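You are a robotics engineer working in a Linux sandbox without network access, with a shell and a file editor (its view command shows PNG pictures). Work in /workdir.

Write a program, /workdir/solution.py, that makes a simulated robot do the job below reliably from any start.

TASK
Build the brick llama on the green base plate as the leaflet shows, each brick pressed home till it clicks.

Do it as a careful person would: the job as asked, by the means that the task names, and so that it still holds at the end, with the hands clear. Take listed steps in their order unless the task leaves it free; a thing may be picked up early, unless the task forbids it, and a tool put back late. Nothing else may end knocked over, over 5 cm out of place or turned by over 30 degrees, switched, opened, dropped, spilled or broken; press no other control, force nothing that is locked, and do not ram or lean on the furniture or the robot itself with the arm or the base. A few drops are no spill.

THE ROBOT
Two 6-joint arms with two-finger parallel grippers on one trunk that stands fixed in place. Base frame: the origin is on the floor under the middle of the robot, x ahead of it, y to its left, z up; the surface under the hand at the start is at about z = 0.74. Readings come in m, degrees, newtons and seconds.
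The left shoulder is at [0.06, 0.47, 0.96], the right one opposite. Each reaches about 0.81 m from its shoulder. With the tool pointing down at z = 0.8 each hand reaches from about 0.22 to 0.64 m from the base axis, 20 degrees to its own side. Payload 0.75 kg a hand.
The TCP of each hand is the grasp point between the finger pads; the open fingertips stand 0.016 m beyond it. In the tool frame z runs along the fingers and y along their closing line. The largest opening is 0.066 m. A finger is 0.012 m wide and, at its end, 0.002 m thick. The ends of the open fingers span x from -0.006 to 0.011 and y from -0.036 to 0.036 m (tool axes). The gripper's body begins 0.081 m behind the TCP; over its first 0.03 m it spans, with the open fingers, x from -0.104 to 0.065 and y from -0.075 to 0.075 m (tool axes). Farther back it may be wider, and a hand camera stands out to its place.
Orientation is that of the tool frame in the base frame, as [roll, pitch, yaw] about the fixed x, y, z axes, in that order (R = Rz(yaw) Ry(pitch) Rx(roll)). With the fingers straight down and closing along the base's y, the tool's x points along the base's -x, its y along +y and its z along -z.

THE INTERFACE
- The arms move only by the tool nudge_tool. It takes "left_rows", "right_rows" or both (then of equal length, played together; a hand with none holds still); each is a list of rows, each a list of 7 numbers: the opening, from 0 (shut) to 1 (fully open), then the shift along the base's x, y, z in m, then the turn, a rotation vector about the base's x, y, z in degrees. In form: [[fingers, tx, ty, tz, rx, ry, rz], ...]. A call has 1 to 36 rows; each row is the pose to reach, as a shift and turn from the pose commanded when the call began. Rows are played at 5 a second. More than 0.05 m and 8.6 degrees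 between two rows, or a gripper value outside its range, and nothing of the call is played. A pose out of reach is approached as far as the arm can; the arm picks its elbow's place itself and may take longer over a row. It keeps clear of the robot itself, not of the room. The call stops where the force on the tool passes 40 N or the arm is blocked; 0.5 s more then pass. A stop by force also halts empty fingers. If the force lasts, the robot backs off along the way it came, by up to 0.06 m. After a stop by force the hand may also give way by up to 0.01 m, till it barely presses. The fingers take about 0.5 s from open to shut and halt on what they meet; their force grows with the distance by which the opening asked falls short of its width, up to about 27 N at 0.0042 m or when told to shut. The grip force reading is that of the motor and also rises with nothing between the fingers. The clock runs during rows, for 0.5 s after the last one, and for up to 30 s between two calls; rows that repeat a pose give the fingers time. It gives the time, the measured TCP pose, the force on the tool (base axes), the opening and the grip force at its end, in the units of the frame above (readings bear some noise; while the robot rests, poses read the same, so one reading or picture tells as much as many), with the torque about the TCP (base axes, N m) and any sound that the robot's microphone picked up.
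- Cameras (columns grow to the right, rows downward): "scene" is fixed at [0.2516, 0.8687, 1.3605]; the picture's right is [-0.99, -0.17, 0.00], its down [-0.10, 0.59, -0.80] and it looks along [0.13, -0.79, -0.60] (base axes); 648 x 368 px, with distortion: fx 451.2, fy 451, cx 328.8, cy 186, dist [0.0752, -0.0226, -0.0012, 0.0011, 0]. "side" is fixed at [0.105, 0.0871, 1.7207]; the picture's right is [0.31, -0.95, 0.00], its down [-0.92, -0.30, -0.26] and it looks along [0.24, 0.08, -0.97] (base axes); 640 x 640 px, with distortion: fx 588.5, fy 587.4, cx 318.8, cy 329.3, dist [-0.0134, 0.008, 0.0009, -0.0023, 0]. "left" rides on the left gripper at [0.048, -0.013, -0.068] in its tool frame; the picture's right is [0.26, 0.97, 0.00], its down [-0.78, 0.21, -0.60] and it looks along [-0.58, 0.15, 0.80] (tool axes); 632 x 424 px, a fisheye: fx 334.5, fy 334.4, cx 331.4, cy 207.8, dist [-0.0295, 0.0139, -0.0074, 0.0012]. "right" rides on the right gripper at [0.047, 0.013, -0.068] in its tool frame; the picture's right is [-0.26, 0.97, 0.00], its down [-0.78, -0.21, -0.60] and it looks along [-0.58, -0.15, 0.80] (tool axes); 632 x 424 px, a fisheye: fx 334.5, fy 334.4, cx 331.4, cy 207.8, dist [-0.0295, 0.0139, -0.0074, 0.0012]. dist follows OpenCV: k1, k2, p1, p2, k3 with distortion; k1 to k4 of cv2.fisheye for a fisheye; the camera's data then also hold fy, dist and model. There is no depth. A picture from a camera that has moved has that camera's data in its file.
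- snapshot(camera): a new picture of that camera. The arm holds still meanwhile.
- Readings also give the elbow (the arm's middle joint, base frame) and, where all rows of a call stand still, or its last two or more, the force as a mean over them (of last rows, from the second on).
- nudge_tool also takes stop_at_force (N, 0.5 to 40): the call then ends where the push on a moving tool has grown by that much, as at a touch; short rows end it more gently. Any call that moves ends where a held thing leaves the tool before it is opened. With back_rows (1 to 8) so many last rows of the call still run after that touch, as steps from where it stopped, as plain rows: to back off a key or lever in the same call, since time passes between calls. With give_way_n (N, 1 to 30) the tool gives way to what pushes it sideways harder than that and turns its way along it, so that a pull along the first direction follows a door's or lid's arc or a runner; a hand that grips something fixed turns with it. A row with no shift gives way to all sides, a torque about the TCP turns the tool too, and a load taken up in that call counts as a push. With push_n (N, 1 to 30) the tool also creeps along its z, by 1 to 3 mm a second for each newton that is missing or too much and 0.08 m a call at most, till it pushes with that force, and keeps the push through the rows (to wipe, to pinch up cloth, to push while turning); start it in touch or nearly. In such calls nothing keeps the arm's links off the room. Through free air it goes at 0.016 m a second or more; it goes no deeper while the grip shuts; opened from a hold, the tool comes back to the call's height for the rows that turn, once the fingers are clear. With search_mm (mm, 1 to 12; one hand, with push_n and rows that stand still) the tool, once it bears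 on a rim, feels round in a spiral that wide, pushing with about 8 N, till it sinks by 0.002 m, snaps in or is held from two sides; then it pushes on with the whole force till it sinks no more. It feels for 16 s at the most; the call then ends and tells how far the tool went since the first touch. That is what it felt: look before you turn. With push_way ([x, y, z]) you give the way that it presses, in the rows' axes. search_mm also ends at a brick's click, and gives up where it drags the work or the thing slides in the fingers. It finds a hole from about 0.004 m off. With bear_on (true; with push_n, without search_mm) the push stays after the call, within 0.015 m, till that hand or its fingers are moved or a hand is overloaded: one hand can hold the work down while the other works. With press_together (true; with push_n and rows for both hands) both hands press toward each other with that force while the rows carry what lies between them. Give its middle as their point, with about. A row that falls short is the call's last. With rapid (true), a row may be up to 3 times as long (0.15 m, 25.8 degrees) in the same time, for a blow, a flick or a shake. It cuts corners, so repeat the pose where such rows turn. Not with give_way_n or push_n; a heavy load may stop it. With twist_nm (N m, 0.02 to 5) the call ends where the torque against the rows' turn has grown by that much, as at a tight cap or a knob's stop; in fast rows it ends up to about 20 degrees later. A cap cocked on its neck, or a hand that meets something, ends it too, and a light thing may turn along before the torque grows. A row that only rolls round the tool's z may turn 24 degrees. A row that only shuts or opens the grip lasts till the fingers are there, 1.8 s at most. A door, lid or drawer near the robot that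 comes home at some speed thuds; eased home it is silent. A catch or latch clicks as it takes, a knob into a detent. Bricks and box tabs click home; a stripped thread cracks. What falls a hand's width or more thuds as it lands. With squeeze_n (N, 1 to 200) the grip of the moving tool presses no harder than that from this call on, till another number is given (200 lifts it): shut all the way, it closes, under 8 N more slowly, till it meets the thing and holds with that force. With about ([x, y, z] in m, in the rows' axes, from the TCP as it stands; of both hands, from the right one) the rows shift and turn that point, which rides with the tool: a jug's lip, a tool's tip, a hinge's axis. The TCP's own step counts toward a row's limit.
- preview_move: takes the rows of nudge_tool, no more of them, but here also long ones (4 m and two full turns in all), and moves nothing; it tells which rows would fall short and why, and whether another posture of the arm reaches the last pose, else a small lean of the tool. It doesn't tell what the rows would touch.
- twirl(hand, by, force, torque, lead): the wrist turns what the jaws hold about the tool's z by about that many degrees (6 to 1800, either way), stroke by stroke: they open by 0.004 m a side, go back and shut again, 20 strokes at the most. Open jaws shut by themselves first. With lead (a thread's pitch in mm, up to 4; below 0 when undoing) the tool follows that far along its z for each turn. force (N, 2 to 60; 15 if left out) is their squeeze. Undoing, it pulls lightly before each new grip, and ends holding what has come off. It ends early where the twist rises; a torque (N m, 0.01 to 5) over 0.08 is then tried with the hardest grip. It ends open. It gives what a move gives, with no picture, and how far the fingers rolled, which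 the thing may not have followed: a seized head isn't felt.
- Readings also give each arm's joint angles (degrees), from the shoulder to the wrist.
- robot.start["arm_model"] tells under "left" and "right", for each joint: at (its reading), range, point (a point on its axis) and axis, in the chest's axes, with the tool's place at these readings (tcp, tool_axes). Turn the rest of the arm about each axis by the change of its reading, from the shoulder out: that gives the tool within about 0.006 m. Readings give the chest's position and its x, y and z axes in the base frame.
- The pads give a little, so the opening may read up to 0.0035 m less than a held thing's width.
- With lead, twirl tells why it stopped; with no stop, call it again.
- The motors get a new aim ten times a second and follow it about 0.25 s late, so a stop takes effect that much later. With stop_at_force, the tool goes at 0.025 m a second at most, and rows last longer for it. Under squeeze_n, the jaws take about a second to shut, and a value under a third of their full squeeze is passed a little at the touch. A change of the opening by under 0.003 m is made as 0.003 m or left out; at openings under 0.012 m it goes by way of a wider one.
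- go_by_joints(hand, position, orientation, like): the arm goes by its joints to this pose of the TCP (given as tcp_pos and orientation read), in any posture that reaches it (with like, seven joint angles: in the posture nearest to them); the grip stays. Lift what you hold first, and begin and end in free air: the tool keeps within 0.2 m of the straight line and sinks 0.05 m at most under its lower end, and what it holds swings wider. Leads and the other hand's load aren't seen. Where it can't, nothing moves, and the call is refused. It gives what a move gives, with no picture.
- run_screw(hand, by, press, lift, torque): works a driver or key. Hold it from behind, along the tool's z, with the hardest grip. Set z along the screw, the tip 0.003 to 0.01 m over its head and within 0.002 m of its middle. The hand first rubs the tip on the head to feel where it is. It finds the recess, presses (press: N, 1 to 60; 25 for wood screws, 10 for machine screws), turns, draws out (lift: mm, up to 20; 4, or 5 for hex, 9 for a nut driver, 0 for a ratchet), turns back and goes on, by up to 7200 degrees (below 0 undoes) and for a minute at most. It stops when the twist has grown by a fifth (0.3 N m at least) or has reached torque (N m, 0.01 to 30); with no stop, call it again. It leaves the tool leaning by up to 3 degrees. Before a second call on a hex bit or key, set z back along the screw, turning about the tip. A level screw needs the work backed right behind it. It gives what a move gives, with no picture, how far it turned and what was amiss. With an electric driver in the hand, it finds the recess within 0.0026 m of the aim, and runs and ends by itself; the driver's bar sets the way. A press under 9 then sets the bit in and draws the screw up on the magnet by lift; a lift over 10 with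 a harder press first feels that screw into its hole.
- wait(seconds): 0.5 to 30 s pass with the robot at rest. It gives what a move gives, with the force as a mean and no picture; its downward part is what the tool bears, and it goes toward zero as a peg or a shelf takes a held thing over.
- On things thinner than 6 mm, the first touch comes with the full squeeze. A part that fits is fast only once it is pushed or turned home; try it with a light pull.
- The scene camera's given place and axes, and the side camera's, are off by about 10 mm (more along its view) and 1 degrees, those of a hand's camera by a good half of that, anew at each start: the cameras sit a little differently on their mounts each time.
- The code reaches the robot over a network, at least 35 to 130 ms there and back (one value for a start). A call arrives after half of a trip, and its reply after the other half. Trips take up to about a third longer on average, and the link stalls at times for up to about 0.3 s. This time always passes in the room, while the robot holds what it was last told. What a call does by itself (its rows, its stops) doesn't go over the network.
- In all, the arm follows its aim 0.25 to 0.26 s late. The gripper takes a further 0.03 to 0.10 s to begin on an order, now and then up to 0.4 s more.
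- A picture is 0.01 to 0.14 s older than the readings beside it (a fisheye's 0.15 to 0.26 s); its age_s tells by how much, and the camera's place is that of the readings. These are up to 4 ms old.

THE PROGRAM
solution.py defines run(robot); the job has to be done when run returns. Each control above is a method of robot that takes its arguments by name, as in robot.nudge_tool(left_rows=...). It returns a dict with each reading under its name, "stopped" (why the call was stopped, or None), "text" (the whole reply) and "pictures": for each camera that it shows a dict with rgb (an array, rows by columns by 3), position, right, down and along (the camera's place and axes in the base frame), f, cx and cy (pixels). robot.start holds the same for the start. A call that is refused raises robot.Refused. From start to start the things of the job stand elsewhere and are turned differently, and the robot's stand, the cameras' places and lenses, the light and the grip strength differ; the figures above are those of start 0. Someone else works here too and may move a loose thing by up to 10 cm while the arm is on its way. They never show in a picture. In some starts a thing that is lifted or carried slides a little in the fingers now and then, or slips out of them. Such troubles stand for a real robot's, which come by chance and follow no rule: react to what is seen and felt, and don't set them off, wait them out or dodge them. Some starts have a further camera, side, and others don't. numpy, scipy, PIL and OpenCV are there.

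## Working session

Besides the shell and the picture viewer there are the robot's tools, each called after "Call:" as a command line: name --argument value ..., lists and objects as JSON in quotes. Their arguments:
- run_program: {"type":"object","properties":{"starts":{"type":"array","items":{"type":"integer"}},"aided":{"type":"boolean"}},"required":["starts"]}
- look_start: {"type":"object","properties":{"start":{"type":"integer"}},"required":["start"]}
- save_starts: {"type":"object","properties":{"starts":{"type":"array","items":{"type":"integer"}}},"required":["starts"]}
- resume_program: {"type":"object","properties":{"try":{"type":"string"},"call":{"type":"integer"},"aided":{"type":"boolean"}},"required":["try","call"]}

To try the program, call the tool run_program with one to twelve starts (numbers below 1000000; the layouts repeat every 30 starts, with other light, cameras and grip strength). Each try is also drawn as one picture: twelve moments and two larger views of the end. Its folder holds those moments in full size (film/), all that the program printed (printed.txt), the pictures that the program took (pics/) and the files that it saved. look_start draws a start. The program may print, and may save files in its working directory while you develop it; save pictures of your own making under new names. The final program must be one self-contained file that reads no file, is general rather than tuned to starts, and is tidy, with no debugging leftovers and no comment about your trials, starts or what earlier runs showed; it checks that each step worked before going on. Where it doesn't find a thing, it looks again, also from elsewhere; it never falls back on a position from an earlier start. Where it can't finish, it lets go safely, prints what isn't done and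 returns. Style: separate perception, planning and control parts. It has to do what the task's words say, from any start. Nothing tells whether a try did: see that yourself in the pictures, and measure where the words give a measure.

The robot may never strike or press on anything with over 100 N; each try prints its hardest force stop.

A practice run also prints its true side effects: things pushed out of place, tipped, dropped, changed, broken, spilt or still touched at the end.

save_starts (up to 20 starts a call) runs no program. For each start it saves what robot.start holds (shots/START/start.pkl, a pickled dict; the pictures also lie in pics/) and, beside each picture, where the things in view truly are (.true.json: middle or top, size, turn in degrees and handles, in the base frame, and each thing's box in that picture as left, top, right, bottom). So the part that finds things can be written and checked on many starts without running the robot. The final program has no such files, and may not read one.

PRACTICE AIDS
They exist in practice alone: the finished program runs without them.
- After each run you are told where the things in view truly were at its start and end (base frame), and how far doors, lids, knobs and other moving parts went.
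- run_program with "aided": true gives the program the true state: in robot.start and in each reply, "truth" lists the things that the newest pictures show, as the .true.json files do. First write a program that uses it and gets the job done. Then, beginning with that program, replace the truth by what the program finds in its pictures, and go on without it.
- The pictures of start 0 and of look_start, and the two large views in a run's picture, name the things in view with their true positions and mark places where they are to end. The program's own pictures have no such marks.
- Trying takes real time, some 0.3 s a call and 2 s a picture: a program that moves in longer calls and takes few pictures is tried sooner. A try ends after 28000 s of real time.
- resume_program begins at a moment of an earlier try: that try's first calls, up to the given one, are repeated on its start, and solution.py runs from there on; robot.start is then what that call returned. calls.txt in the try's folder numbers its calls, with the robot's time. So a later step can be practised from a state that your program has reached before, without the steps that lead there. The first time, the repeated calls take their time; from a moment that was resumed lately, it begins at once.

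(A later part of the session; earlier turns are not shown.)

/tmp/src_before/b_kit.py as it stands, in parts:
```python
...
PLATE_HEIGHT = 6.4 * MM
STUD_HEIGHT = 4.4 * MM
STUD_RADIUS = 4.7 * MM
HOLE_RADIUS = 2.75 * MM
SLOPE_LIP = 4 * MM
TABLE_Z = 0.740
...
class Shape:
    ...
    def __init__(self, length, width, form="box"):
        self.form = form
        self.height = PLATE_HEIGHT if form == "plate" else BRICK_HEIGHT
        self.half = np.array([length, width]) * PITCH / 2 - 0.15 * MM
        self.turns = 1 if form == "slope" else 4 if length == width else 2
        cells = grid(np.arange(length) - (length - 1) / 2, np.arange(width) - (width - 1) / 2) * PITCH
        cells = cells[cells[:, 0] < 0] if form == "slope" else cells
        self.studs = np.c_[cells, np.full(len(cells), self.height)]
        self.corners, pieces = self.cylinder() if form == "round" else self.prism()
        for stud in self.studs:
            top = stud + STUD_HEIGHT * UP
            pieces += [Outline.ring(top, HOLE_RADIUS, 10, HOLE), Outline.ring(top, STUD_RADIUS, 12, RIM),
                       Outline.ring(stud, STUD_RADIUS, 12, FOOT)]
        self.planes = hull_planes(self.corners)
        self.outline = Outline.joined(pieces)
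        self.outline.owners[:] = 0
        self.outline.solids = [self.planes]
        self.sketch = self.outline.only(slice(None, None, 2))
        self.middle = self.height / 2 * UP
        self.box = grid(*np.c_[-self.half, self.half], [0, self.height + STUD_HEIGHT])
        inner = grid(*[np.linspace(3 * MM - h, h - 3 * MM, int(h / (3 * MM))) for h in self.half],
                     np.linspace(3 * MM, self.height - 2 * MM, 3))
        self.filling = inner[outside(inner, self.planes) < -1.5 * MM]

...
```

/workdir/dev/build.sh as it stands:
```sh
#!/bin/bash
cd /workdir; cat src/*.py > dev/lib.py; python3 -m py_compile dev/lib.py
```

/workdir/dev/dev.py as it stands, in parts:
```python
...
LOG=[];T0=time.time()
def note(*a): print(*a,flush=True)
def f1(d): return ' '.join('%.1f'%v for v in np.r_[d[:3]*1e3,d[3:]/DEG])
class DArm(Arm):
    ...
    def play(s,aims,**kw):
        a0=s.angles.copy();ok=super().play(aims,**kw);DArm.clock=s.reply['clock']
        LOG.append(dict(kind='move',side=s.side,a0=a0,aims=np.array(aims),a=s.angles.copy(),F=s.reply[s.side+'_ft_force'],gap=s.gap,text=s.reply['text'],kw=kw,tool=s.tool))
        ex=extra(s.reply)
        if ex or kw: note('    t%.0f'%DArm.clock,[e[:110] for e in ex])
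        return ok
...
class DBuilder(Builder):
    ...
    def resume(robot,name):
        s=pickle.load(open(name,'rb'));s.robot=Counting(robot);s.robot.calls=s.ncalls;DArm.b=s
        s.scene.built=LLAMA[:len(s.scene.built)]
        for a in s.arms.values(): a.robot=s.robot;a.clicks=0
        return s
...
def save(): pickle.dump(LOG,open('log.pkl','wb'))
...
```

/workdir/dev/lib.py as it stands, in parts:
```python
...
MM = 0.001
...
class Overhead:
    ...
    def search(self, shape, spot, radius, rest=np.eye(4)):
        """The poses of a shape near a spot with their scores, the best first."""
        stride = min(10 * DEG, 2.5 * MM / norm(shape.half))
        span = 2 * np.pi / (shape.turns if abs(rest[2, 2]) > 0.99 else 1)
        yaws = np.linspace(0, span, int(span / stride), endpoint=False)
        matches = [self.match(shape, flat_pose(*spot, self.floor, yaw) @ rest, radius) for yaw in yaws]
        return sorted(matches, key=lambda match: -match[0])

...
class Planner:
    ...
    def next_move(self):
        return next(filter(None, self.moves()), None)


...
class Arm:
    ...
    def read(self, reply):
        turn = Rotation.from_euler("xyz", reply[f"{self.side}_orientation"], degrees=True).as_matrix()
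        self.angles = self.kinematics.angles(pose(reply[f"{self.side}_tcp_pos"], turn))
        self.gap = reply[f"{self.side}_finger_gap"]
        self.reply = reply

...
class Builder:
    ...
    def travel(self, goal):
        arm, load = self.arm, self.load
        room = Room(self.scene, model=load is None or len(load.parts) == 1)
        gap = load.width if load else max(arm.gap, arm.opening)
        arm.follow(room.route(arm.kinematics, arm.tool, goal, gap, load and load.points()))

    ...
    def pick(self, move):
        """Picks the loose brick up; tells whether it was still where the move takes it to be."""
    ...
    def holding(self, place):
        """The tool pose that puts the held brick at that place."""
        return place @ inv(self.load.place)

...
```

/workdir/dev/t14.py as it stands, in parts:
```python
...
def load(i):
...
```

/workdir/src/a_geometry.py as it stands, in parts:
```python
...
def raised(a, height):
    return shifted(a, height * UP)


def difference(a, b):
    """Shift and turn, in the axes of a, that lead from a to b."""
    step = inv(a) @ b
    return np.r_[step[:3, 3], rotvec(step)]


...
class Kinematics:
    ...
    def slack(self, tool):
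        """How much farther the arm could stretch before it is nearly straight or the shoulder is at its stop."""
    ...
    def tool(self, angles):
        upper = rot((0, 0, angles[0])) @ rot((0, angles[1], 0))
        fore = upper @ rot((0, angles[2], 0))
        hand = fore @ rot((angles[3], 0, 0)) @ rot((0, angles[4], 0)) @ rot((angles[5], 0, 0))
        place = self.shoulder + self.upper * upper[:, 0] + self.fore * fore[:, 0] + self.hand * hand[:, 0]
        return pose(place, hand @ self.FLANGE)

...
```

```bash
cd /workdir && python3 - <<'E'
p='/workdir/src/b_kit.py';s=open(p).read()
s=s.replace("STUD_HEIGHT = 4.4","STUD_HEIGHT = 4.0").replace("STUD_RADIUS = 4.7 ","STUD_RADIUS = 4.63 ").replace("HOLE_RADIUS = 2.75","HOLE_RADIUS = 2.89").replace("SLOPE_LIP = 4 ","SLOPE_LIP = 7.3 ")
s=s.replace("PITCH / 2 - 0.15 * MM","PITCH / 2 - (0.45 if form == \"round\" else 0.27) * MM")
open(p,'w').write(s)
E
bash dev/build.sh; export OMP_NUM_THREADS=1 OPENBLAS_NUM_THREADS=1; python3 dev/t24.py 014_start0,016_start0 & python3 dev/t24.py 017_start0; wait; python3 dev/t24.py 017_start0 [5,6,8] v | cut -c1-120
```

```text
014 0 5 seat z,r,p sd [0.06 0.01 0.03] mean [0.08 0.01 0.01] load jump [0.11 0.07 0.16 0.12 0.14 0.08] | home -0.2 0.3 0.2 0.3 0.4 -0.2 0.2s
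014 1 4 seat z,r,p sd [0.16 0.09 0.06] mean [-0.33 -0.2  -0.13] load jump [0.15 0.07 0.01 0.24 0.42 0.09] | home -0.2 0.2 0.2 0.2 0.2 -0.3 0.2s
014 2 6 seat z,r,p sd [0.24 0.1  0.07] mean [-0.16  0.13 -0.03] load jump [0.04 0.03 0.03 0.07 0.02 0.05] | home 0.1 0.4 0.3 0.3 -0.3 -0.2 0.2s
014 3 4 seat z,r,p sd [0.12 0.01 0.03] mean [-0.13  0.03  0.05] load jump [0.04 0.   0.04 0.02 0.04 0.02] | home 0.0 0.4 0.6 0.5 0.3 -0.0 0.2s
014 4 4 seat z,r,p sd [0.17 0.06 0.08] mean [ 0.07 -0.    0.12] load jump [0.01 0.02 0.02 0.08 0.01 0.03] | home  0.2s
016 4 21 seat z,r,p sd [0.26 0.04 0.06] mean [0.16 0.   0.13] load jump [0.03 0.01 0.02 0.02 0.1  0.02] | home  0.2s
017 4 5 seat z,r,p sd [0.17 0.04 0.03] mean [ 0.41 -0.03  0.08] load jump [0.02 0.02 0.04 0.04 0.19 0.04] | home -0.1 -0.2 0.3 0.7 -0.4 -0.1 0.2s
017 5 8 seat z,r,p sd [0.15 0.03 0.03] mean [-0.38  0.01 -0.03] load jump [0.09 0.06 0.08 0.09 0.15 0.04] | home -0.2 -0.1 -0.2 0.0 0.0 -0.2 0.2s
017 6 31 seat z,r,p sd [0.16 0.05 0.06] mean [ 0.33  0.05 -0.13] load jump [0.05 0.04 0.05 0.13 0.26 0.07] | home -0.0 0.0 0.1 0.4 0.3 0.1 0.2s
017 7 5 seat z,r,p sd [0.12 0.15 0.06] mean [ 0.1   0.33 -0.07] load jump [0.01 0.02 0.02 0.02 0.04 0.02] | home 0.0 0.0 0.2 0.0 0.1 180.0 0.3s
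017 8 33 seat z,r,p sd [0.35 0.07 0.06] mean [-0.09 -0.04 -0.08] load jump [0.06 0.02 0.06 0.07 0.14 0.09] | home  0.2s
   8 rel -1.5 1.4 43.4 -0.8 0.0 -0.2 | seat 0.0 0.0 0.0 0.0 0.0 0.0 | load 0.0 0.0 0.0 0.0 0.0 0.0 q 0.61 0.71
   9 rel 2.0 -1.9 9.6 -0.9 -1.3 -0.2 | seat 0.2 -0.2 -0.5 0.0 -0.0 0.1 | load 0.1 0.1 0.2 0.1 0.2 -0.1 q 0.63 0.70
   10 rel 0.8 1.3 4.0 -0.0 -0.1 -0.7 | seat -0.1 -0.3 -0.4 0.1 -0.1 0.1 | load 0.2 0.2 0.2 0.2 -0.0 -0.1 q 0.57 0.72
   11 rel 0.8 1.3 4.1 0.1 0.0 -0.8 | seat -0.1 -0.4 -0.4 0.0 -0.0 0.1 | load 0.2 0.2 0.3 0.3 0.1 -0.2 q 0.60 0.73
   12 rel -0.9 -0.1 7.1 0.6 0.1 -0.7 | seat -0.1 0.1 -0.3 -0.0 -0.0 -0.0 | load 0.1 -0.0 0.1 -0.1 -0.0 -0.1 q 0.63 0.76
   13 rel 0.7 -0.1 3.8 0.2 0.4 -0.5 | seat -0.1 0.0 -0.3 0.0 0.0 0.1 | load 0.1 0.0 0.2 -0.2 0.1 -0.1 q 0.62 0.72
   14 rel -0.2 -0.1 -0.1 -0.2 0.7 -0.3 | seat 1.0 -0.5 -0.4 -0.0 -0.0 -0.0 | load 0.0 0.0 0.3 -0.1 0.2 -0.1 q 0.66 0.72
   15 rel -0.2 -0.1 -0.2 0.0 0.0 -0.2 | seat 1.0 -0.6 -0.5 -0.0 -0.1 -0.1 | load 0.3 0.1 0.6 0.2 -0.8 -0.0 q 0.63 0.70
017 5 8 seat z,r,p sd [0.15 0.03 0.03] mean [-0.38  0.01 -0.03] load jump [0.09 0.06 0.08 0.09 0.15 0.04] | home -0.2 -0
   17 rel -1.1 2.7 21.3 1.6 3.8 0.2 | seat 0.0 0.0 0.0 0.0 0.0 0.0 | load 0.0 0.0 0.0 0.0 0.0 0.0 q 0.62 0.66
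   18 rel 2.9 0.6 4.6 -0.2 0.8 -0.1 | seat -0.0 0.1 0.1 0.1 -0.0 0.1 | load -0.3 -0.1 0.9 -0.7 0.8 -0.4 q 0.60 0.73
   19 rel 2.6 0.4 4.2 -0.1 0.5 -0.1 | seat -0.2 0.1 0.2 0.0 -0.1 0.0 | load 0.2 -0.3 1.1 -0.9 -1.4 -0.3 q 0.60 0.73
   20 rel 1.3 0.5 5.4 0.1 -4.1 -0.4 | seat -0.5 -0.3 0.3 0.1 -0.2 -0.0 | load 0.2 -0.2 1.2 -0.8 -1.0 -0.2 q 0.55 0.70
   21 rel 1.3 0.2 4.2 0.6 0.6 0.1 | seat -0.2 -0.0 0.3 0.0 -0.1 -0.0 | load 0.5 -0.2 1.5 -0.6 -2.5 -0.1 q 0.58 0.66
   22 rel 1.2 0.2 4.1 0.5 0.6 0.1 | seat -0.2 0.2 0.1 0.0 -0.0 -0.0 | load 0.5 -0.2 2.1 -0.6 -2.5 -0.3 q 0.57 0.67
   23 rel 1.8 0.1 6.3 1.4 -7.6 -0.2 | seat -0.4 -0.4 -0.0 0.1 -0.2 -0.1 | load 0.7 0.1 2.3 -0.0 -3.0 -0.5 q 0.58 0.73
   24 rel 1.5 -0.4 4.3 0.9 0.4 -0.3 | seat -0.2 -0.1 0.5 0.1 -0.1 -0.0 | load 0.4 0.0 2.3 0.0 -2.2 -0.2 q 0.60 0.70
   25 rel 1.5 -0.4 4.2 0.8 0.5 -0.3 | seat 0.0 -0.0 0.1 0.0 -0.0 -0.1 | load 0.3 -0.0 3.6 -0.2 -2.1 -0.3 q 0.59 0.69
   26 rel 1.5 -0.4 4.1 0.6 0.4 -0.2 | seat 0.1 0.0 0.2 0.1 -0.1 -0.0 | load 0.3 -0.1 4.9 -0.4 -2.5 -0.2 q 0.58 0.68
   27 rel 1.6 -0.4 4.3 0.5 0.7 -0.1 | seat -0.2 -0.1 0.2 0.1 -0.1 -0.1 | load 0.4 -0.1 7.4 -0.6 -2.5 -0.3 q 0.59 0.66
   28 rel 1.5 -0.5 4.3 0.6 0.9 -0.1 | seat -0.3 -0.2 0.4 0.1 -0.1 -0.0 | load 0.4 -0.1 7.6 -0.7 -2.5 -0.3 q 0.56 0.68
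   29 rel 2.2 1.1 8.8 -0.0 -1.7 -0.0 | seat -0.4 -0.3 0.5 0.1 -0.2 -0.1 | load 0.4 -0.1 7.5 -0.6 -2.8 -0.3 q 0.56 0.65
   30 rel 2.7 0.1 4.9 0.4 -1.9 0.1 | seat -0.4 -0.2 0.3 0.0 -0.2 -0.0 | load 0.5 -0.1 7.6 -0.7 -2.7 -0.3 q 0.58 0.71
   31 rel 0.6 1.6 6.4 1.1 -0.9 -0.0 | seat -0.5 -0.3 0.4 0.0 -0.1 -0.0 | load 0.3 -0.1 7.6 -0.5 -2.4 -0.4 q 0.66 0.65
   32 rel 1.1 -0.4 4.6 0.1 -0.6 -0.3 | seat -0.3 -0.3 0.5 0.1 -0.3 0.0 | load 0.4 -0.1 7.5 -0.7 -2.8 -0.3 q 0.58 0.67
   33 rel 1.1 -0.5 4.5 0.2 -1.0 -0.4 | seat -0.2 -0.0 0.4 -0.0 -0.2 0.0 | load 0.4 -0.2 7.5 -0.6 -2.8 -0.3 q 0.57 0.66
   34 rel 1.0 -0.5 4.5 0.2 -1.1 -0.6 | seat -0.2 0.0 0.3 -0.0 -0.2 0.0 | load 0.4 -0.2 7.5 -0.5 -2.7 -0.4 q 0.56 0.63
   35 rel 1.0 -0.6 4.5 0.2 -1.4 -0.7 | seat -0.1 0.0 0.3 -0.0 -0.2 0.0 | load 0.3 -0.2 7.6 -0.3 -2.5 -0.2 q 0.58 0.64
   36 rel 0.9 -0.6 4.6 0.4 -1.6 -1.1 | seat -0.2 0.2 0.3 0.0 -0.2 -0.0 | load 0.4 -0.1 7.6 -0.1 -2.5 -0.3 q 0.60 0.64
   37 rel 1.5 0.6 8.7 -0.2 -1.7 -0.5 | seat -0.4 -0.2 0.4 0.0 -0.2 0.1 | load 0.3 -0.1 7.6 -0.1 -2.4 -0.3 q 0.57 0.67
   38 rel 2.7 1.5 5.0 0.2 -2.0 0.3 | seat -0.5 -0.1 0.3 0.1 -0.2 0.0 | load 0.5 0.0 7.7 -0.0 -2.6 -0.3 q 0.56 0.69
   39 rel -0.3 -0.1 6.3 0.4 1.2 -0.2 | seat -0.3 -0.2 0.4 0.1 -0.1 -0.1 | load 0.5 0.1 7.7 0.1 -2.8 -0.4 q 0.62 0.69
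   40 rel 1.1 -0.3 4.2 0.5 1.2 -0.2 | seat -0.9 0.0 0.5 0.0 -0.2 0.1 | load 0.4 0.0 7.6 -0.0 -2.6 -0.4 q 0.55 0.66
   41 rel 1.0 -0.4 4.2 0.5 0.8 -0.0 | seat -0.8 0.2 0.5 0.1 -0.2 0.1 | load 0.4 -0.0 7.7 -0.1 -2.8 -0.4 q 0.58 0.66
   42 rel 1.0 -0.2 4.3 0.7 0.4 0.4 | seat -0.7 0.3 0.4 0.0 -0.1 0.1 | load 0.4 0.1 7.8 -0.0 -2.8 -0.3 q 0.57 0.66
   43 rel 1.0 -0.2 4.3 0.8 0.1 0.4 | seat -0.9 0.5 0.5 0.0 -0.1 0.2 | load 0.5 0.1 7.8 0.1 -2.9 -0.4 q 0.58 0.66
   44 rel 0.9 -0.1 4.3 0.5 0.3 0.9 | seat -0.9 0.4 0.3 0.1 -0.1 0.1 | load 0.4 0.1 7.8 -0.0 -2.5 -0.4 q 0.56 0.66
   45 rel -0.1 0.4 9.2 0.3 -1.9 -0.5 | seat 0.4 0.9 0.6 0.0 -0.1 0.4 | load 0.5 -0.0 7.7 -0.1 -2.7 -0.4 q 0.63 0.68
   46 rel 0.1 0.0 3.5 0.2 0.1 -0.0 | seat 0.8 0.9 0.6 0.1 -0.2 0.4 | load 0.4 -0.0 7.7 -0.2 -2.4 -0.4 q 0.65 0.66
   47 rel -0.0 0.0 0.1 0.4 0.3 0.1 | seat 0.7 1.0 0.3 -0.0 -0.2 0.5 | load 0.4 -0.1 7.7 -0.3 -2.3 -0.3 q 0.56 0.65
017 6 31 seat z,r,p sd [0.16 0.05 0.06] mean [ 0.33  0.05 -0.13] load jump [0.05 0.04 0.05 0.13 0.26 0.07] | home -0.0 0
   56 rel 1.7 3.2 38.2 0.6 -0.8 -0.0 | seat 0.0 0.0 0.0 0.0 0.0 0.0 | load 0.0 0.0 0.0 0.0 0.0 0.0 q 0.59 0.65
   57 rel 2.0 0.8 7.8 0.3 -1.3 0.3 | seat 0.3 -0.0 0.1 -0.1 -0.0 -0.1 | load -0.0 -0.0 -0.1 0.1 -0.1 0.2 q 0.57 0.64
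   58 rel 0.2 -0.1 3.6 0.2 -1.2 0.1 | seat 1.0 -0.4 0.1 -0.1 -0.0 -0.1 | load -0.1 -0.0 -0.2 -0.0 -0.1 0.3 q 0.58 0.62
   59 rel 1.8 0.4 9.5 -0.6 -1.1 -0.3 | seat 0.6 0.1 -1.2 -0.1 -0.3 -0.1 | load -0.0 -0.0 -0.2 -0.0 -0.1 0.1 q 0.57 0.61
   60 rel 2.6 0.6 4.4 -0.9 -1.0 -0.3 | seat -0.2 -0.2 0.2 -0.1 0.0 -0.1 | load -0.1 0.0 -0.2 -0.0 0.0 -0.1 q 0.57 0.63
   61 rel 0.8 -0.2 7.3 -0.3 -1.1 -0.4 | seat -0.1 -0.2 0.2 -0.0 -0.1 -0.1 | load -0.1 -0.1 -0.3 -0.3 -0.0 -0.3 q 0.56 0.
   62 rel 1.7 1.3 6.8 -0.3 -0.7 -0.3 | seat 0.1 -0.2 0.1 -0.1 -0.1 -0.1 | load -0.1 -0.1 -0.3 -0.4 -0.0 -0.1 q 0.56 0.64
   63 rel 2.9 1.1 4.2 -0.4 -0.1 -0.4 | seat -0.3 -0.4 -0.2 -0.1 -0.0 -0.2 | load -0.3 -0.1 -0.2 -0.4 1.0 -0.2 q 0.54 0.6
   64 rel 2.9 1.1 4.0 -0.4 0.0 -0.5 | seat -0.3 -0.5 -0.2 -0.1 -0.1 -0.1 | load -0.3 -0.1 -0.3 -0.5 1.0 0.0 q 0.56 0.64
   65 rel 3.1 1.1 4.1 -0.5 0.0 -0.9 | seat -0.3 -0.7 -0.3 -0.0 -0.1 -0.1 | load -0.2 -0.1 0.1 -0.6 0.8 -0.1 q 0.57 0.64
   66 rel 3.1 1.1 4.0 -0.4 0.0 -1.1 | seat -0.3 -0.8 -0.0 -0.0 -0.1 -0.0 | load -0.1 -0.2 0.5 -0.7 0.5 -0.1 q 0.57 0.64
   67 rel 0.7 1.7 12.0 -0.3 -0.8 0.3 | seat 0.2 -0.5 -0.4 -0.1 -0.2 0.0 | load -0.2 -0.1 0.5 -0.6 0.6 -0.1 q 0.57 0.64
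   68 rel 2.0 1.7 5.8 -0.8 -0.8 0.0 | seat -0.2 -0.4 -0.1 -0.1 -0.0 -0.2 | load -0.2 -0.1 0.4 -0.5 0.6 -0.2 q 0.56 0.64
   69 rel 2.6 1.5 4.0 -0.8 0.5 -0.0 | seat -0.1 -0.6 0.0 -0.1 -0.0 -0.1 | load -0.4 -0.1 0.5 -0.5 2.0 -0.2 q 0.56 0.64
   70 rel 2.8 1.5 4.1 -0.9 0.5 -0.4 | seat -0.1 -0.7 -0.1 -0.0 -0.1 -0.1 | load -0.3 -0.1 0.6 -0.6 1.7 -0.3 q 0.55 0.63
   71 rel 2.9 1.4 4.0 -1.0 0.5 -0.4 | seat -0.1 -0.8 -0.2 0.0 -0.1 -0.1 | load -0.3 -0.2 0.6 -0.7 1.5 -0.2 q 0.55 0.63
   72 rel 2.9 1.5 4.0 -1.0 0.9 -0.6 | seat -0.1 -1.0 -0.2 -0.0 -0.1 -0.1 | load -0.4 -0.1 0.6 -0.6 1.6 -0.3 q 0.56 0.64
   73 rel 1.0 1.2 12.0 -0.9 -1.0 -0.2 | seat 0.4 -0.6 -1.0 -0.0 -0.2 -0.1 | load -0.4 -0.1 0.6 -0.6 1.5 -0.3 q 0.57 0.61
   74 rel 3.0 1.9 4.4 -1.1 -0.8 -0.1 | seat -0.3 -0.4 -0.0 -0.0 -0.0 -0.1 | load -0.4 -0.1 0.6 -0.5 1.8 -0.2 q 0.52 0.64
   75 rel 1.3 1.9 10.6 -0.9 -0.8 -0.4 | seat -0.1 -0.3 0.1 -0.0 -0.0 -0.1 | load -0.5 -0.1 0.6 -0.5 2.2 -0.2 q 0.57 0.63
   76 rel 2.1 2.5 6.0 -1.2 -0.8 0.4 | seat -0.0 -0.5 -0.4 0.1 -0.1 0.0 | load -0.5 -0.1 0.6 -0.4 2.4 0.0 q 0.56 0.66
   77 rel 2.2 2.3 3.9 -1.2 1.0 0.2 | seat -0.0 -0.7 0.2 -0.0 -0.1 -0.0 | load -0.9 -0.0 0.6 -0.3 4.4 -0.2 q 0.55 0.64
   78 rel 2.2 2.2 3.8 -1.5 1.2 0.4 | seat -0.1 -0.7 0.1 0.1 -0.1 -0.0 | load -0.9 -0.1 0.6 -0.3 4.3 -0.1 q 0.55 0.65
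   79 rel 2.3 2.2 3.8 -1.6 1.4 0.5 | seat -0.0 -0.8 0.1 0.1 -0.1 -0.0 | load -0.9 -0.1 0.7 -0.4 4.5 -0.0 q 0.55 0.66
   80 rel 2.4 2.2 3.8 -2.0 2.0 0.3 | seat -0.0 -1.0 0.1 0.1 -0.1 0.0 | load -1.0 -0.0 0.8 -0.7 4.8 -0.1 q 0.51 0.65
   81 rel 0.0 3.0 12.1 -1.5 -1.1 -0.3 | seat -0.2 -0.6 -0.0 0.1 -0.0 -0.1 | load -0.9 -0.0 0.9 -0.7 5.1 -0.3 q 0.56 0.65
   82 rel 2.2 1.9 5.6 -1.4 -1.8 -0.3 | seat 0.1 -0.8 0.1 0.0 -0.1 -0.0 | load -0.9 0.0 0.8 -0.5 5.0 -0.3 q 0.58 0.63
   83 rel 1.8 1.9 9.2 -1.2 -1.6 -0.2 | seat -0.2 -0.7 0.4 -0.0 -0.1 -0.0 | load -0.9 0.1 0.8 -0.3 5.1 -0.3 q 0.58 0.62
   84 rel 2.7 1.7 4.1 -0.6 0.7 -0.1 | seat -0.0 -0.7 0.2 -0.3 -0.0 0.3 | load -1.3 0.1 0.8 -0.1 6.5 0.1 q 0.57 0.64
   85 rel 0.2 2.2 13.9 -0.5 -0.4 0.3 | seat -0.2 -0.5 0.2 -0.1 -0.1 -0.0 | load -1.2 0.1 0.9 -0.3 6.4 0.1 q 0.57 0.64
   86 rel 3.9 0.8 4.6 -1.1 -1.1 0.2 | seat -0.1 -0.6 0.1 -0.1 -0.1 -0.1 | load -1.1 -0.1 0.9 -0.3 6.6 0.2 q 0.57 0.62
   87 rel 3.1 1.7 8.4 -1.4 -0.9 0.0 | seat 0.1 -0.7 -0.9 -0.1 -0.2 0.1 | load -1.3 0.0 0.8 -0.3 6.7 0.1 q 0.58 0.63
   88 rel 0.4 2.1 8.9 -1.2 -0.8 0.5 | seat 0.1 -0.6 0.0 0.0 -0.1 -0.1 | load -1.2 -0.1 0.9 -0.3 6.8 0.2 q 0.60 0.64
017 8 33 seat z,r,p sd [0.35 0.07 0.06] mean [-0.09 -0.04 -0.08] load jump [0.06 0.02 0.06 0.07 0.14 0.09] | home  0.2s
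```

```bash
cd /workdir
cat > solution.py <<'E'
import sys; sys.path.insert(0,'/workdir/dev')
from dev import *
def hold(arm,n,rows=3):
    for k in range(n):
        a=arm.angles;Arm.play(arm,[arm.angles+arm.lag]*rows);note('   hold',(arm.angles-a)/DEG)
def run(robot):
    b=DBuilder.resume(robot,'/workdir/runs/017_start0/state_133.pkl')
    m=b.planner.next_move();b.use(m.side);b.pick(m);arm,scene,step=b.arm,b.scene,m.step
    g=b.holding(raised(m.goal,PLACE_HOVER+0.02));b.travel(g);e=LOG[-1]
    note(np.c_[e['aims']/DEG,[arm.kinematics.slack(arm.kinematics.tool(a))*1e3 for a in e['aims']]][::2].round(1));note('err',f1(difference(g,arm.tool)),(e['aims'][-1]-e['a'])/DEG);note(e['text'][-400:])
    hold(arm,3)
    # slow single-joint ramps
    for j in (2,1,4,0):
        for s in (1,-1,1):
            out=[]
            for k in range(6 if j!=1 else 8):
                a=arm.angles;d=np.eye(6)[j]*s*(0.5 if j else 0.2)*DEG;c=arm.angles+arm.lag;Arm.play(arm,[c+d/2,c+d,c+d]);out.append((arm.angles-a)/DEG)
            out=np.array(out);note('J%d %+d'%(j+1,s),out[:,j],'others',out.sum(0))
    save()
E
```

```text
(no output)
```

Call:
resume_program --try "017_start0" --call 133

```text
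start 0: the program ran to its end; ended at 422 s after 87 calls; force stops 0; side effects: llama is still touched; picture: runs/018_start0/film.png
truly, at the start (base frame, m): green base plate middle [0.509, 0.143, 0.751], turned 171.0 degrees; brown two-by-two brick middle [0.399, 0.068, 0.758], turned -172.0 degrees; brown two-by-two brick middle [0.36, 0.121, 0.758], turned 7.0 degrees; white two-by-two brick middle [0.282, -0.053, 0.758], turned 20.0 degrees; white two-by-two brick middle [0.461, -0.059, 0.758], turned -169.0 degrees; white two-by-six brick middle [0.484, 0.274, 0.758], turned 88.0 degrees; white two-by-two sloped brick middle [0.341, 0.238, 0.758], turned -89.0 degrees; red two-by-two brick middle [0.568, 0.225, 0.758], turned -22.0 degrees; white two-by-three brick middle [0.566, -0.081, 0.758], turned 69.0 degrees; yellow round brick middle [0.287, 0.06, 0.758], turned -114.0 degrees; pink two-by-two brick middle [0.331, 0.294, 0.758], turned 152.0 degrees; white two-by-two brick middle [0.431, 0.406, 0.756], turned 171.0 degrees; beige two-by-three brick middle [0.567, 0.008, 0.758], turned 119.0 degrees; white two-by-two sloped brick middle [0.273, 0.419, 0.752], turned 176.0 degrees; brown one-by-two brick middle [0.413, 0.325, 0.758], turned -163.0 degrees; folded teal t-shirt middle [0.455, -0.24, 0.771], turned -89.0 degrees
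truly, at the end (base frame, m): green base plate middle [0.511, 0.141, 0.751], turned 171.0 degrees; brown two-by-two brick middle [0.559, 0.133, 0.764], turned -99.0 degrees; brown two-by-two brick middle [0.495, 0.144, 0.764], turned 81.0 degrees; white two-by-two brick middle [0.495, 0.144, 0.783], turned 81.0 degrees; white two-by-two brick middle [0.461, -0.059, 0.758], turned -169.0 degrees; white two-by-six brick middle [0.527, 0.139, 0.802], turned 171.0 degrees; white two-by-two sloped brick middle [0.341, 0.238, 0.758], turned -89.0 degrees; red two-by-two brick middle [0.527, 0.139, 0.822], turned -9.0 degrees; white two-by-three brick middle [0.566, -0.081, 0.758], turned 69.0 degrees; yellow round brick middle [0.287, 0.06, 0.758], turned -114.0 degrees; pink two-by-two brick middle [0.331, 0.294, 0.758], turned 152.0 degrees; white two-by-two brick middle [0.559, 0.133, 0.783], turned 81.0 degrees; beige two-by-three brick middle [0.567, 0.008, 0.758], turned 119.0 degrees; white two-by-two sloped brick middle [0.543, 0.15, 0.845], turned -9.0 degrees; brown one-by-two brick middle [0.413, 0.325, 0.758], turned -164.0 degrees; blue play board middle [0.565, 0.15, 0.743], turned -90.0 degrees
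[[-12.8 -74.5 128.9  -0.4  41.5  -4.8 336.3]
 [-13.7 -70.5 125.   -0.1  43.    1.6 318.1]
 [-15.5 -66.9 117.3   0.3  46.1  13.9 282.7]
 [-17.3 -63.4 109.6   0.8  49.2  26.1 248.6]
 [-19.2 -59.9 101.9   1.2  52.3  38.4 216.2]
 [-21.  -56.3  94.2   1.7  55.4  50.6 185.4]
 [-22.8 -52.8  86.5   2.2  58.5  62.9 156.6]
 [-24.6 -49.3  78.8   2.6  61.6  75.1 129.7]
 [-26.4 -45.7  71.1   3.1  64.7  87.4 104.9]
 [-28.2 -42.2  63.4   3.5  67.8  99.6  82.4]
 [-30.  -38.7  55.7   4.   70.9 111.9  62.2]
 [-31.9 -35.1  48.    4.5  74.  124.1  44.4]
 [-33.7 -31.6  40.3   4.9  77.1 136.4  29.1]
 [-35.5 -28.1  32.6   5.4  80.2 148.6  16.4]
 [-36.4 -26.3  28.8   5.6  81.7 154.8  11. ]
 [-36.4 -26.3  28.8   5.6  81.7 154.8  11. ]]
err -2.6 -1.8 14.8 0.8 -2.2 0.1 [-0.38 -1.71  2.38  0.45 -2.05 -0.22]
 -0.7]
right_mean force: [-0.03, -0.08, 0.01]
right_wrist_torque: [0.0, -0.01, -0.01]
right_finger_gap: 0.053
right_grasp_force: 0.1
right_joint angles: [-1.1, -22.9, 0.0, 121.2, 4.5, 81.3, -4.9]
right_elbow: [-0.0019, -0.469, 1.2589]
left joints allow a turn about the tool's z of: [20.0, -330.0]
chest position: [-0.0, 0.0001, 0.9598]
chest axes: [[1.0, 0.0, 0.0], [0.0, 1.0, 0.0], [0.0, 0.0, 1.0]]
   hold [-0.    0.06 -0.13 -0.    0.07  0.  ]
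   hold [-0.    0.06 -0.11 -0.    0.05  0.  ]
   hold [0. 0. 0. 0. 0. 0.]
J3 +1 [ 0.74 -0.03  0.44  0.34  0.54  1.13] others [-0.01  0.02  3.15  0.1  -0.5   0.03]
J3 -1 [-0.77 -1.16 -1.01  0.13  0.28  0.09] others [-0.04  0.54 -2.43  0.03  0.15 -0.07]
J3 +1 [-0.62  1.38  0.29  0.33  0.18  0.87] others [-0.03 -0.16  2.43 -0.01 -0.08 -0.01]
J2 +1 [ 0.    0.1  -0.03 -0.03 -0.08  0.44 -0.2  -0.09] others [ 0.05  0.11  0.05  0.09 -0.12 -0.07]
J2 -1 [ 0.06  0.23 -0.16  0.12 -0.06  0.08 -0.05  0.03] others [-0.    0.25 -0.53 -0.04  0.58  0.15]
J2 +1 [-0.16 -0.09 -0.    0.08  0.06 -0.09 -0.12  0.46] others [-0.03  0.15 -0.22  0.13  0.03 -0.05]
J5 +1 [-0.58  0.51  0.45 -0.31  0.38  1.26] others [ 0.03 -0.09  0.07 -0.    1.71 -0.34]
J5 -1 [ 0.21 -0.18  0.05 -0.72 -0.39 -0.87] others [ 0.06 -0.14  0.59  0.1  -1.89  0.5 ]
J5 +1 [-0.54  0.29  0.39  1.1  -0.12  0.22] others [-0.07  0.14 -0.35  0.16  1.35 -0.58]
J1 +1 [-0.02  0.06  0.1   0.    0.07  0.09] others [ 0.3   0.04 -0.02 -0.61  0.54  0.41]
J1 -1 [ 0.02  0.01  0.02  0.04 -0.03 -0.04] others [ 0.01 -0.22  0.38  0.14  0.02 -0.1 ]
J1 +1 [-0.02 -0.03  0.02 -0.    0.03  0.07] others [ 0.06  0.47 -0.94 -0.12  0.97  0.06]
```

```bash
cd /workdir && cat > dev/t27.py <<'E'
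from dev import *
import re
L=[e for e in pickle.load(open('runs/018_start0/log.pkl','rb')) if e['kind']=='move'];a0=None
for e in L[-80:-54]:
    j=np.array(eval(re.search(r'left_joint angles: (\[.*?\])',e['text']).group(1)))[[0,1,3,4,5,6]]*[-1,1,1,-1,1,-1]
    if a0 is None: a0,j0,c0=e['a'],j,e['aims'][-1]
    print('cmd',((e['aims'][-1]-c0)/DEG)[1:3],'ik',(e['a']-a0)/DEG,'read',j-j0,e['F'],re.search(r'left_tcp_pos: (\[.*?\])',e['text']).group(1))
E
python3 dev/t27.py
```

```text
(no output)
```

```bash
cd /workdir; ls; ls src dev runs; wc -l src/*.py dev/*.py
```

```text
dev
pics
runs
shots
solution.py
src
start0
v
dev:
__pycache__
base.py
boards.pkl
build.sh
cal.pkl
cal0.pkl
cal1.py
cal2.py
col.pkl
data.py
dbg.py
dev.py
exp.py
fing.py
fing2.py
joints.py
lib.py
plot.py
show.py
sim.py
t1.py
t10.py
t11.py
t12.py
t13.py
t14.py
t15.py
t16.py
t17.py
t18.py
t19.py
t2.py
t20.py
t21.py
t22.py
t23.py
t24.py
t25.py
t26.py
t27.py
t3.py
t4.py
t5.py
t6.py
t7.py
t8.py
t9.py
truth.py
vis.py

runs:
003_start0
004_start0
005_start0
006_start0
006_start1
006_start2
007_start0
008_start0
009_start0
009_start10
009_start13
009_start19
009_start2
009_start24
009_start5
009_start8
010_start0
011_start0
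012_start0
013_start1
014_start0
015_start0
016_start0
017_start0
018_start0

src:
a_geometry.py
b_kit.py
c_fit.py
d_detect.py
e_calibrate.py
f_scene.py
g_plan.py
h_arm.py
i_build.py
   203 src/a_geometry.py
   226 src/b_kit.py
   249 src/c_fit.py
   196 src/d_detect.py
    92 src/e_calibrate.py
   114 src/f_scene.py
   358 src/g_plan.py
   118 src/h_arm.py
   215 src/i_build.py
    90 dev/base.py
    24 dev/cal1.py
    27 dev/cal2.py
    16 dev/data.py
    23 dev/dbg.py
    66 dev/dev.py
    54 dev/exp.py
    22 dev/fing.py
    46 dev/fing2.py
     8 dev/joints.py
  1771 dev/lib.py
    11 dev/plot.py
    11 dev/show.py
    22 dev/sim.py
    12 dev/t1.py
    13 dev/t10.py
    13 dev/t11.py
     3 dev/t12.py
    10 dev/t13.py
    26 dev/t14.py
    14 dev/t15.py
    12 dev/t16.py
     6 dev/t17.py
    11 dev/t18.py
     7 dev/t19.py
     5 dev/t2.py
     8 dev/t20.py
    11 dev/t21.py
    10 dev/t22.py
     7 dev/t23.py
    31 dev/t24.py
     9 dev/t25.py
    44 dev/t26.py
     7 dev/t27.py
    13 dev/t3.py
    33 dev/t4.py
     8 dev/t5.py
    26 dev/t6.py
    17 dev/t7.py
    12 dev/t8.py
     7 dev/t9.py
     8 dev/truth.py
    92 dev/vis.py
  4437 total
```

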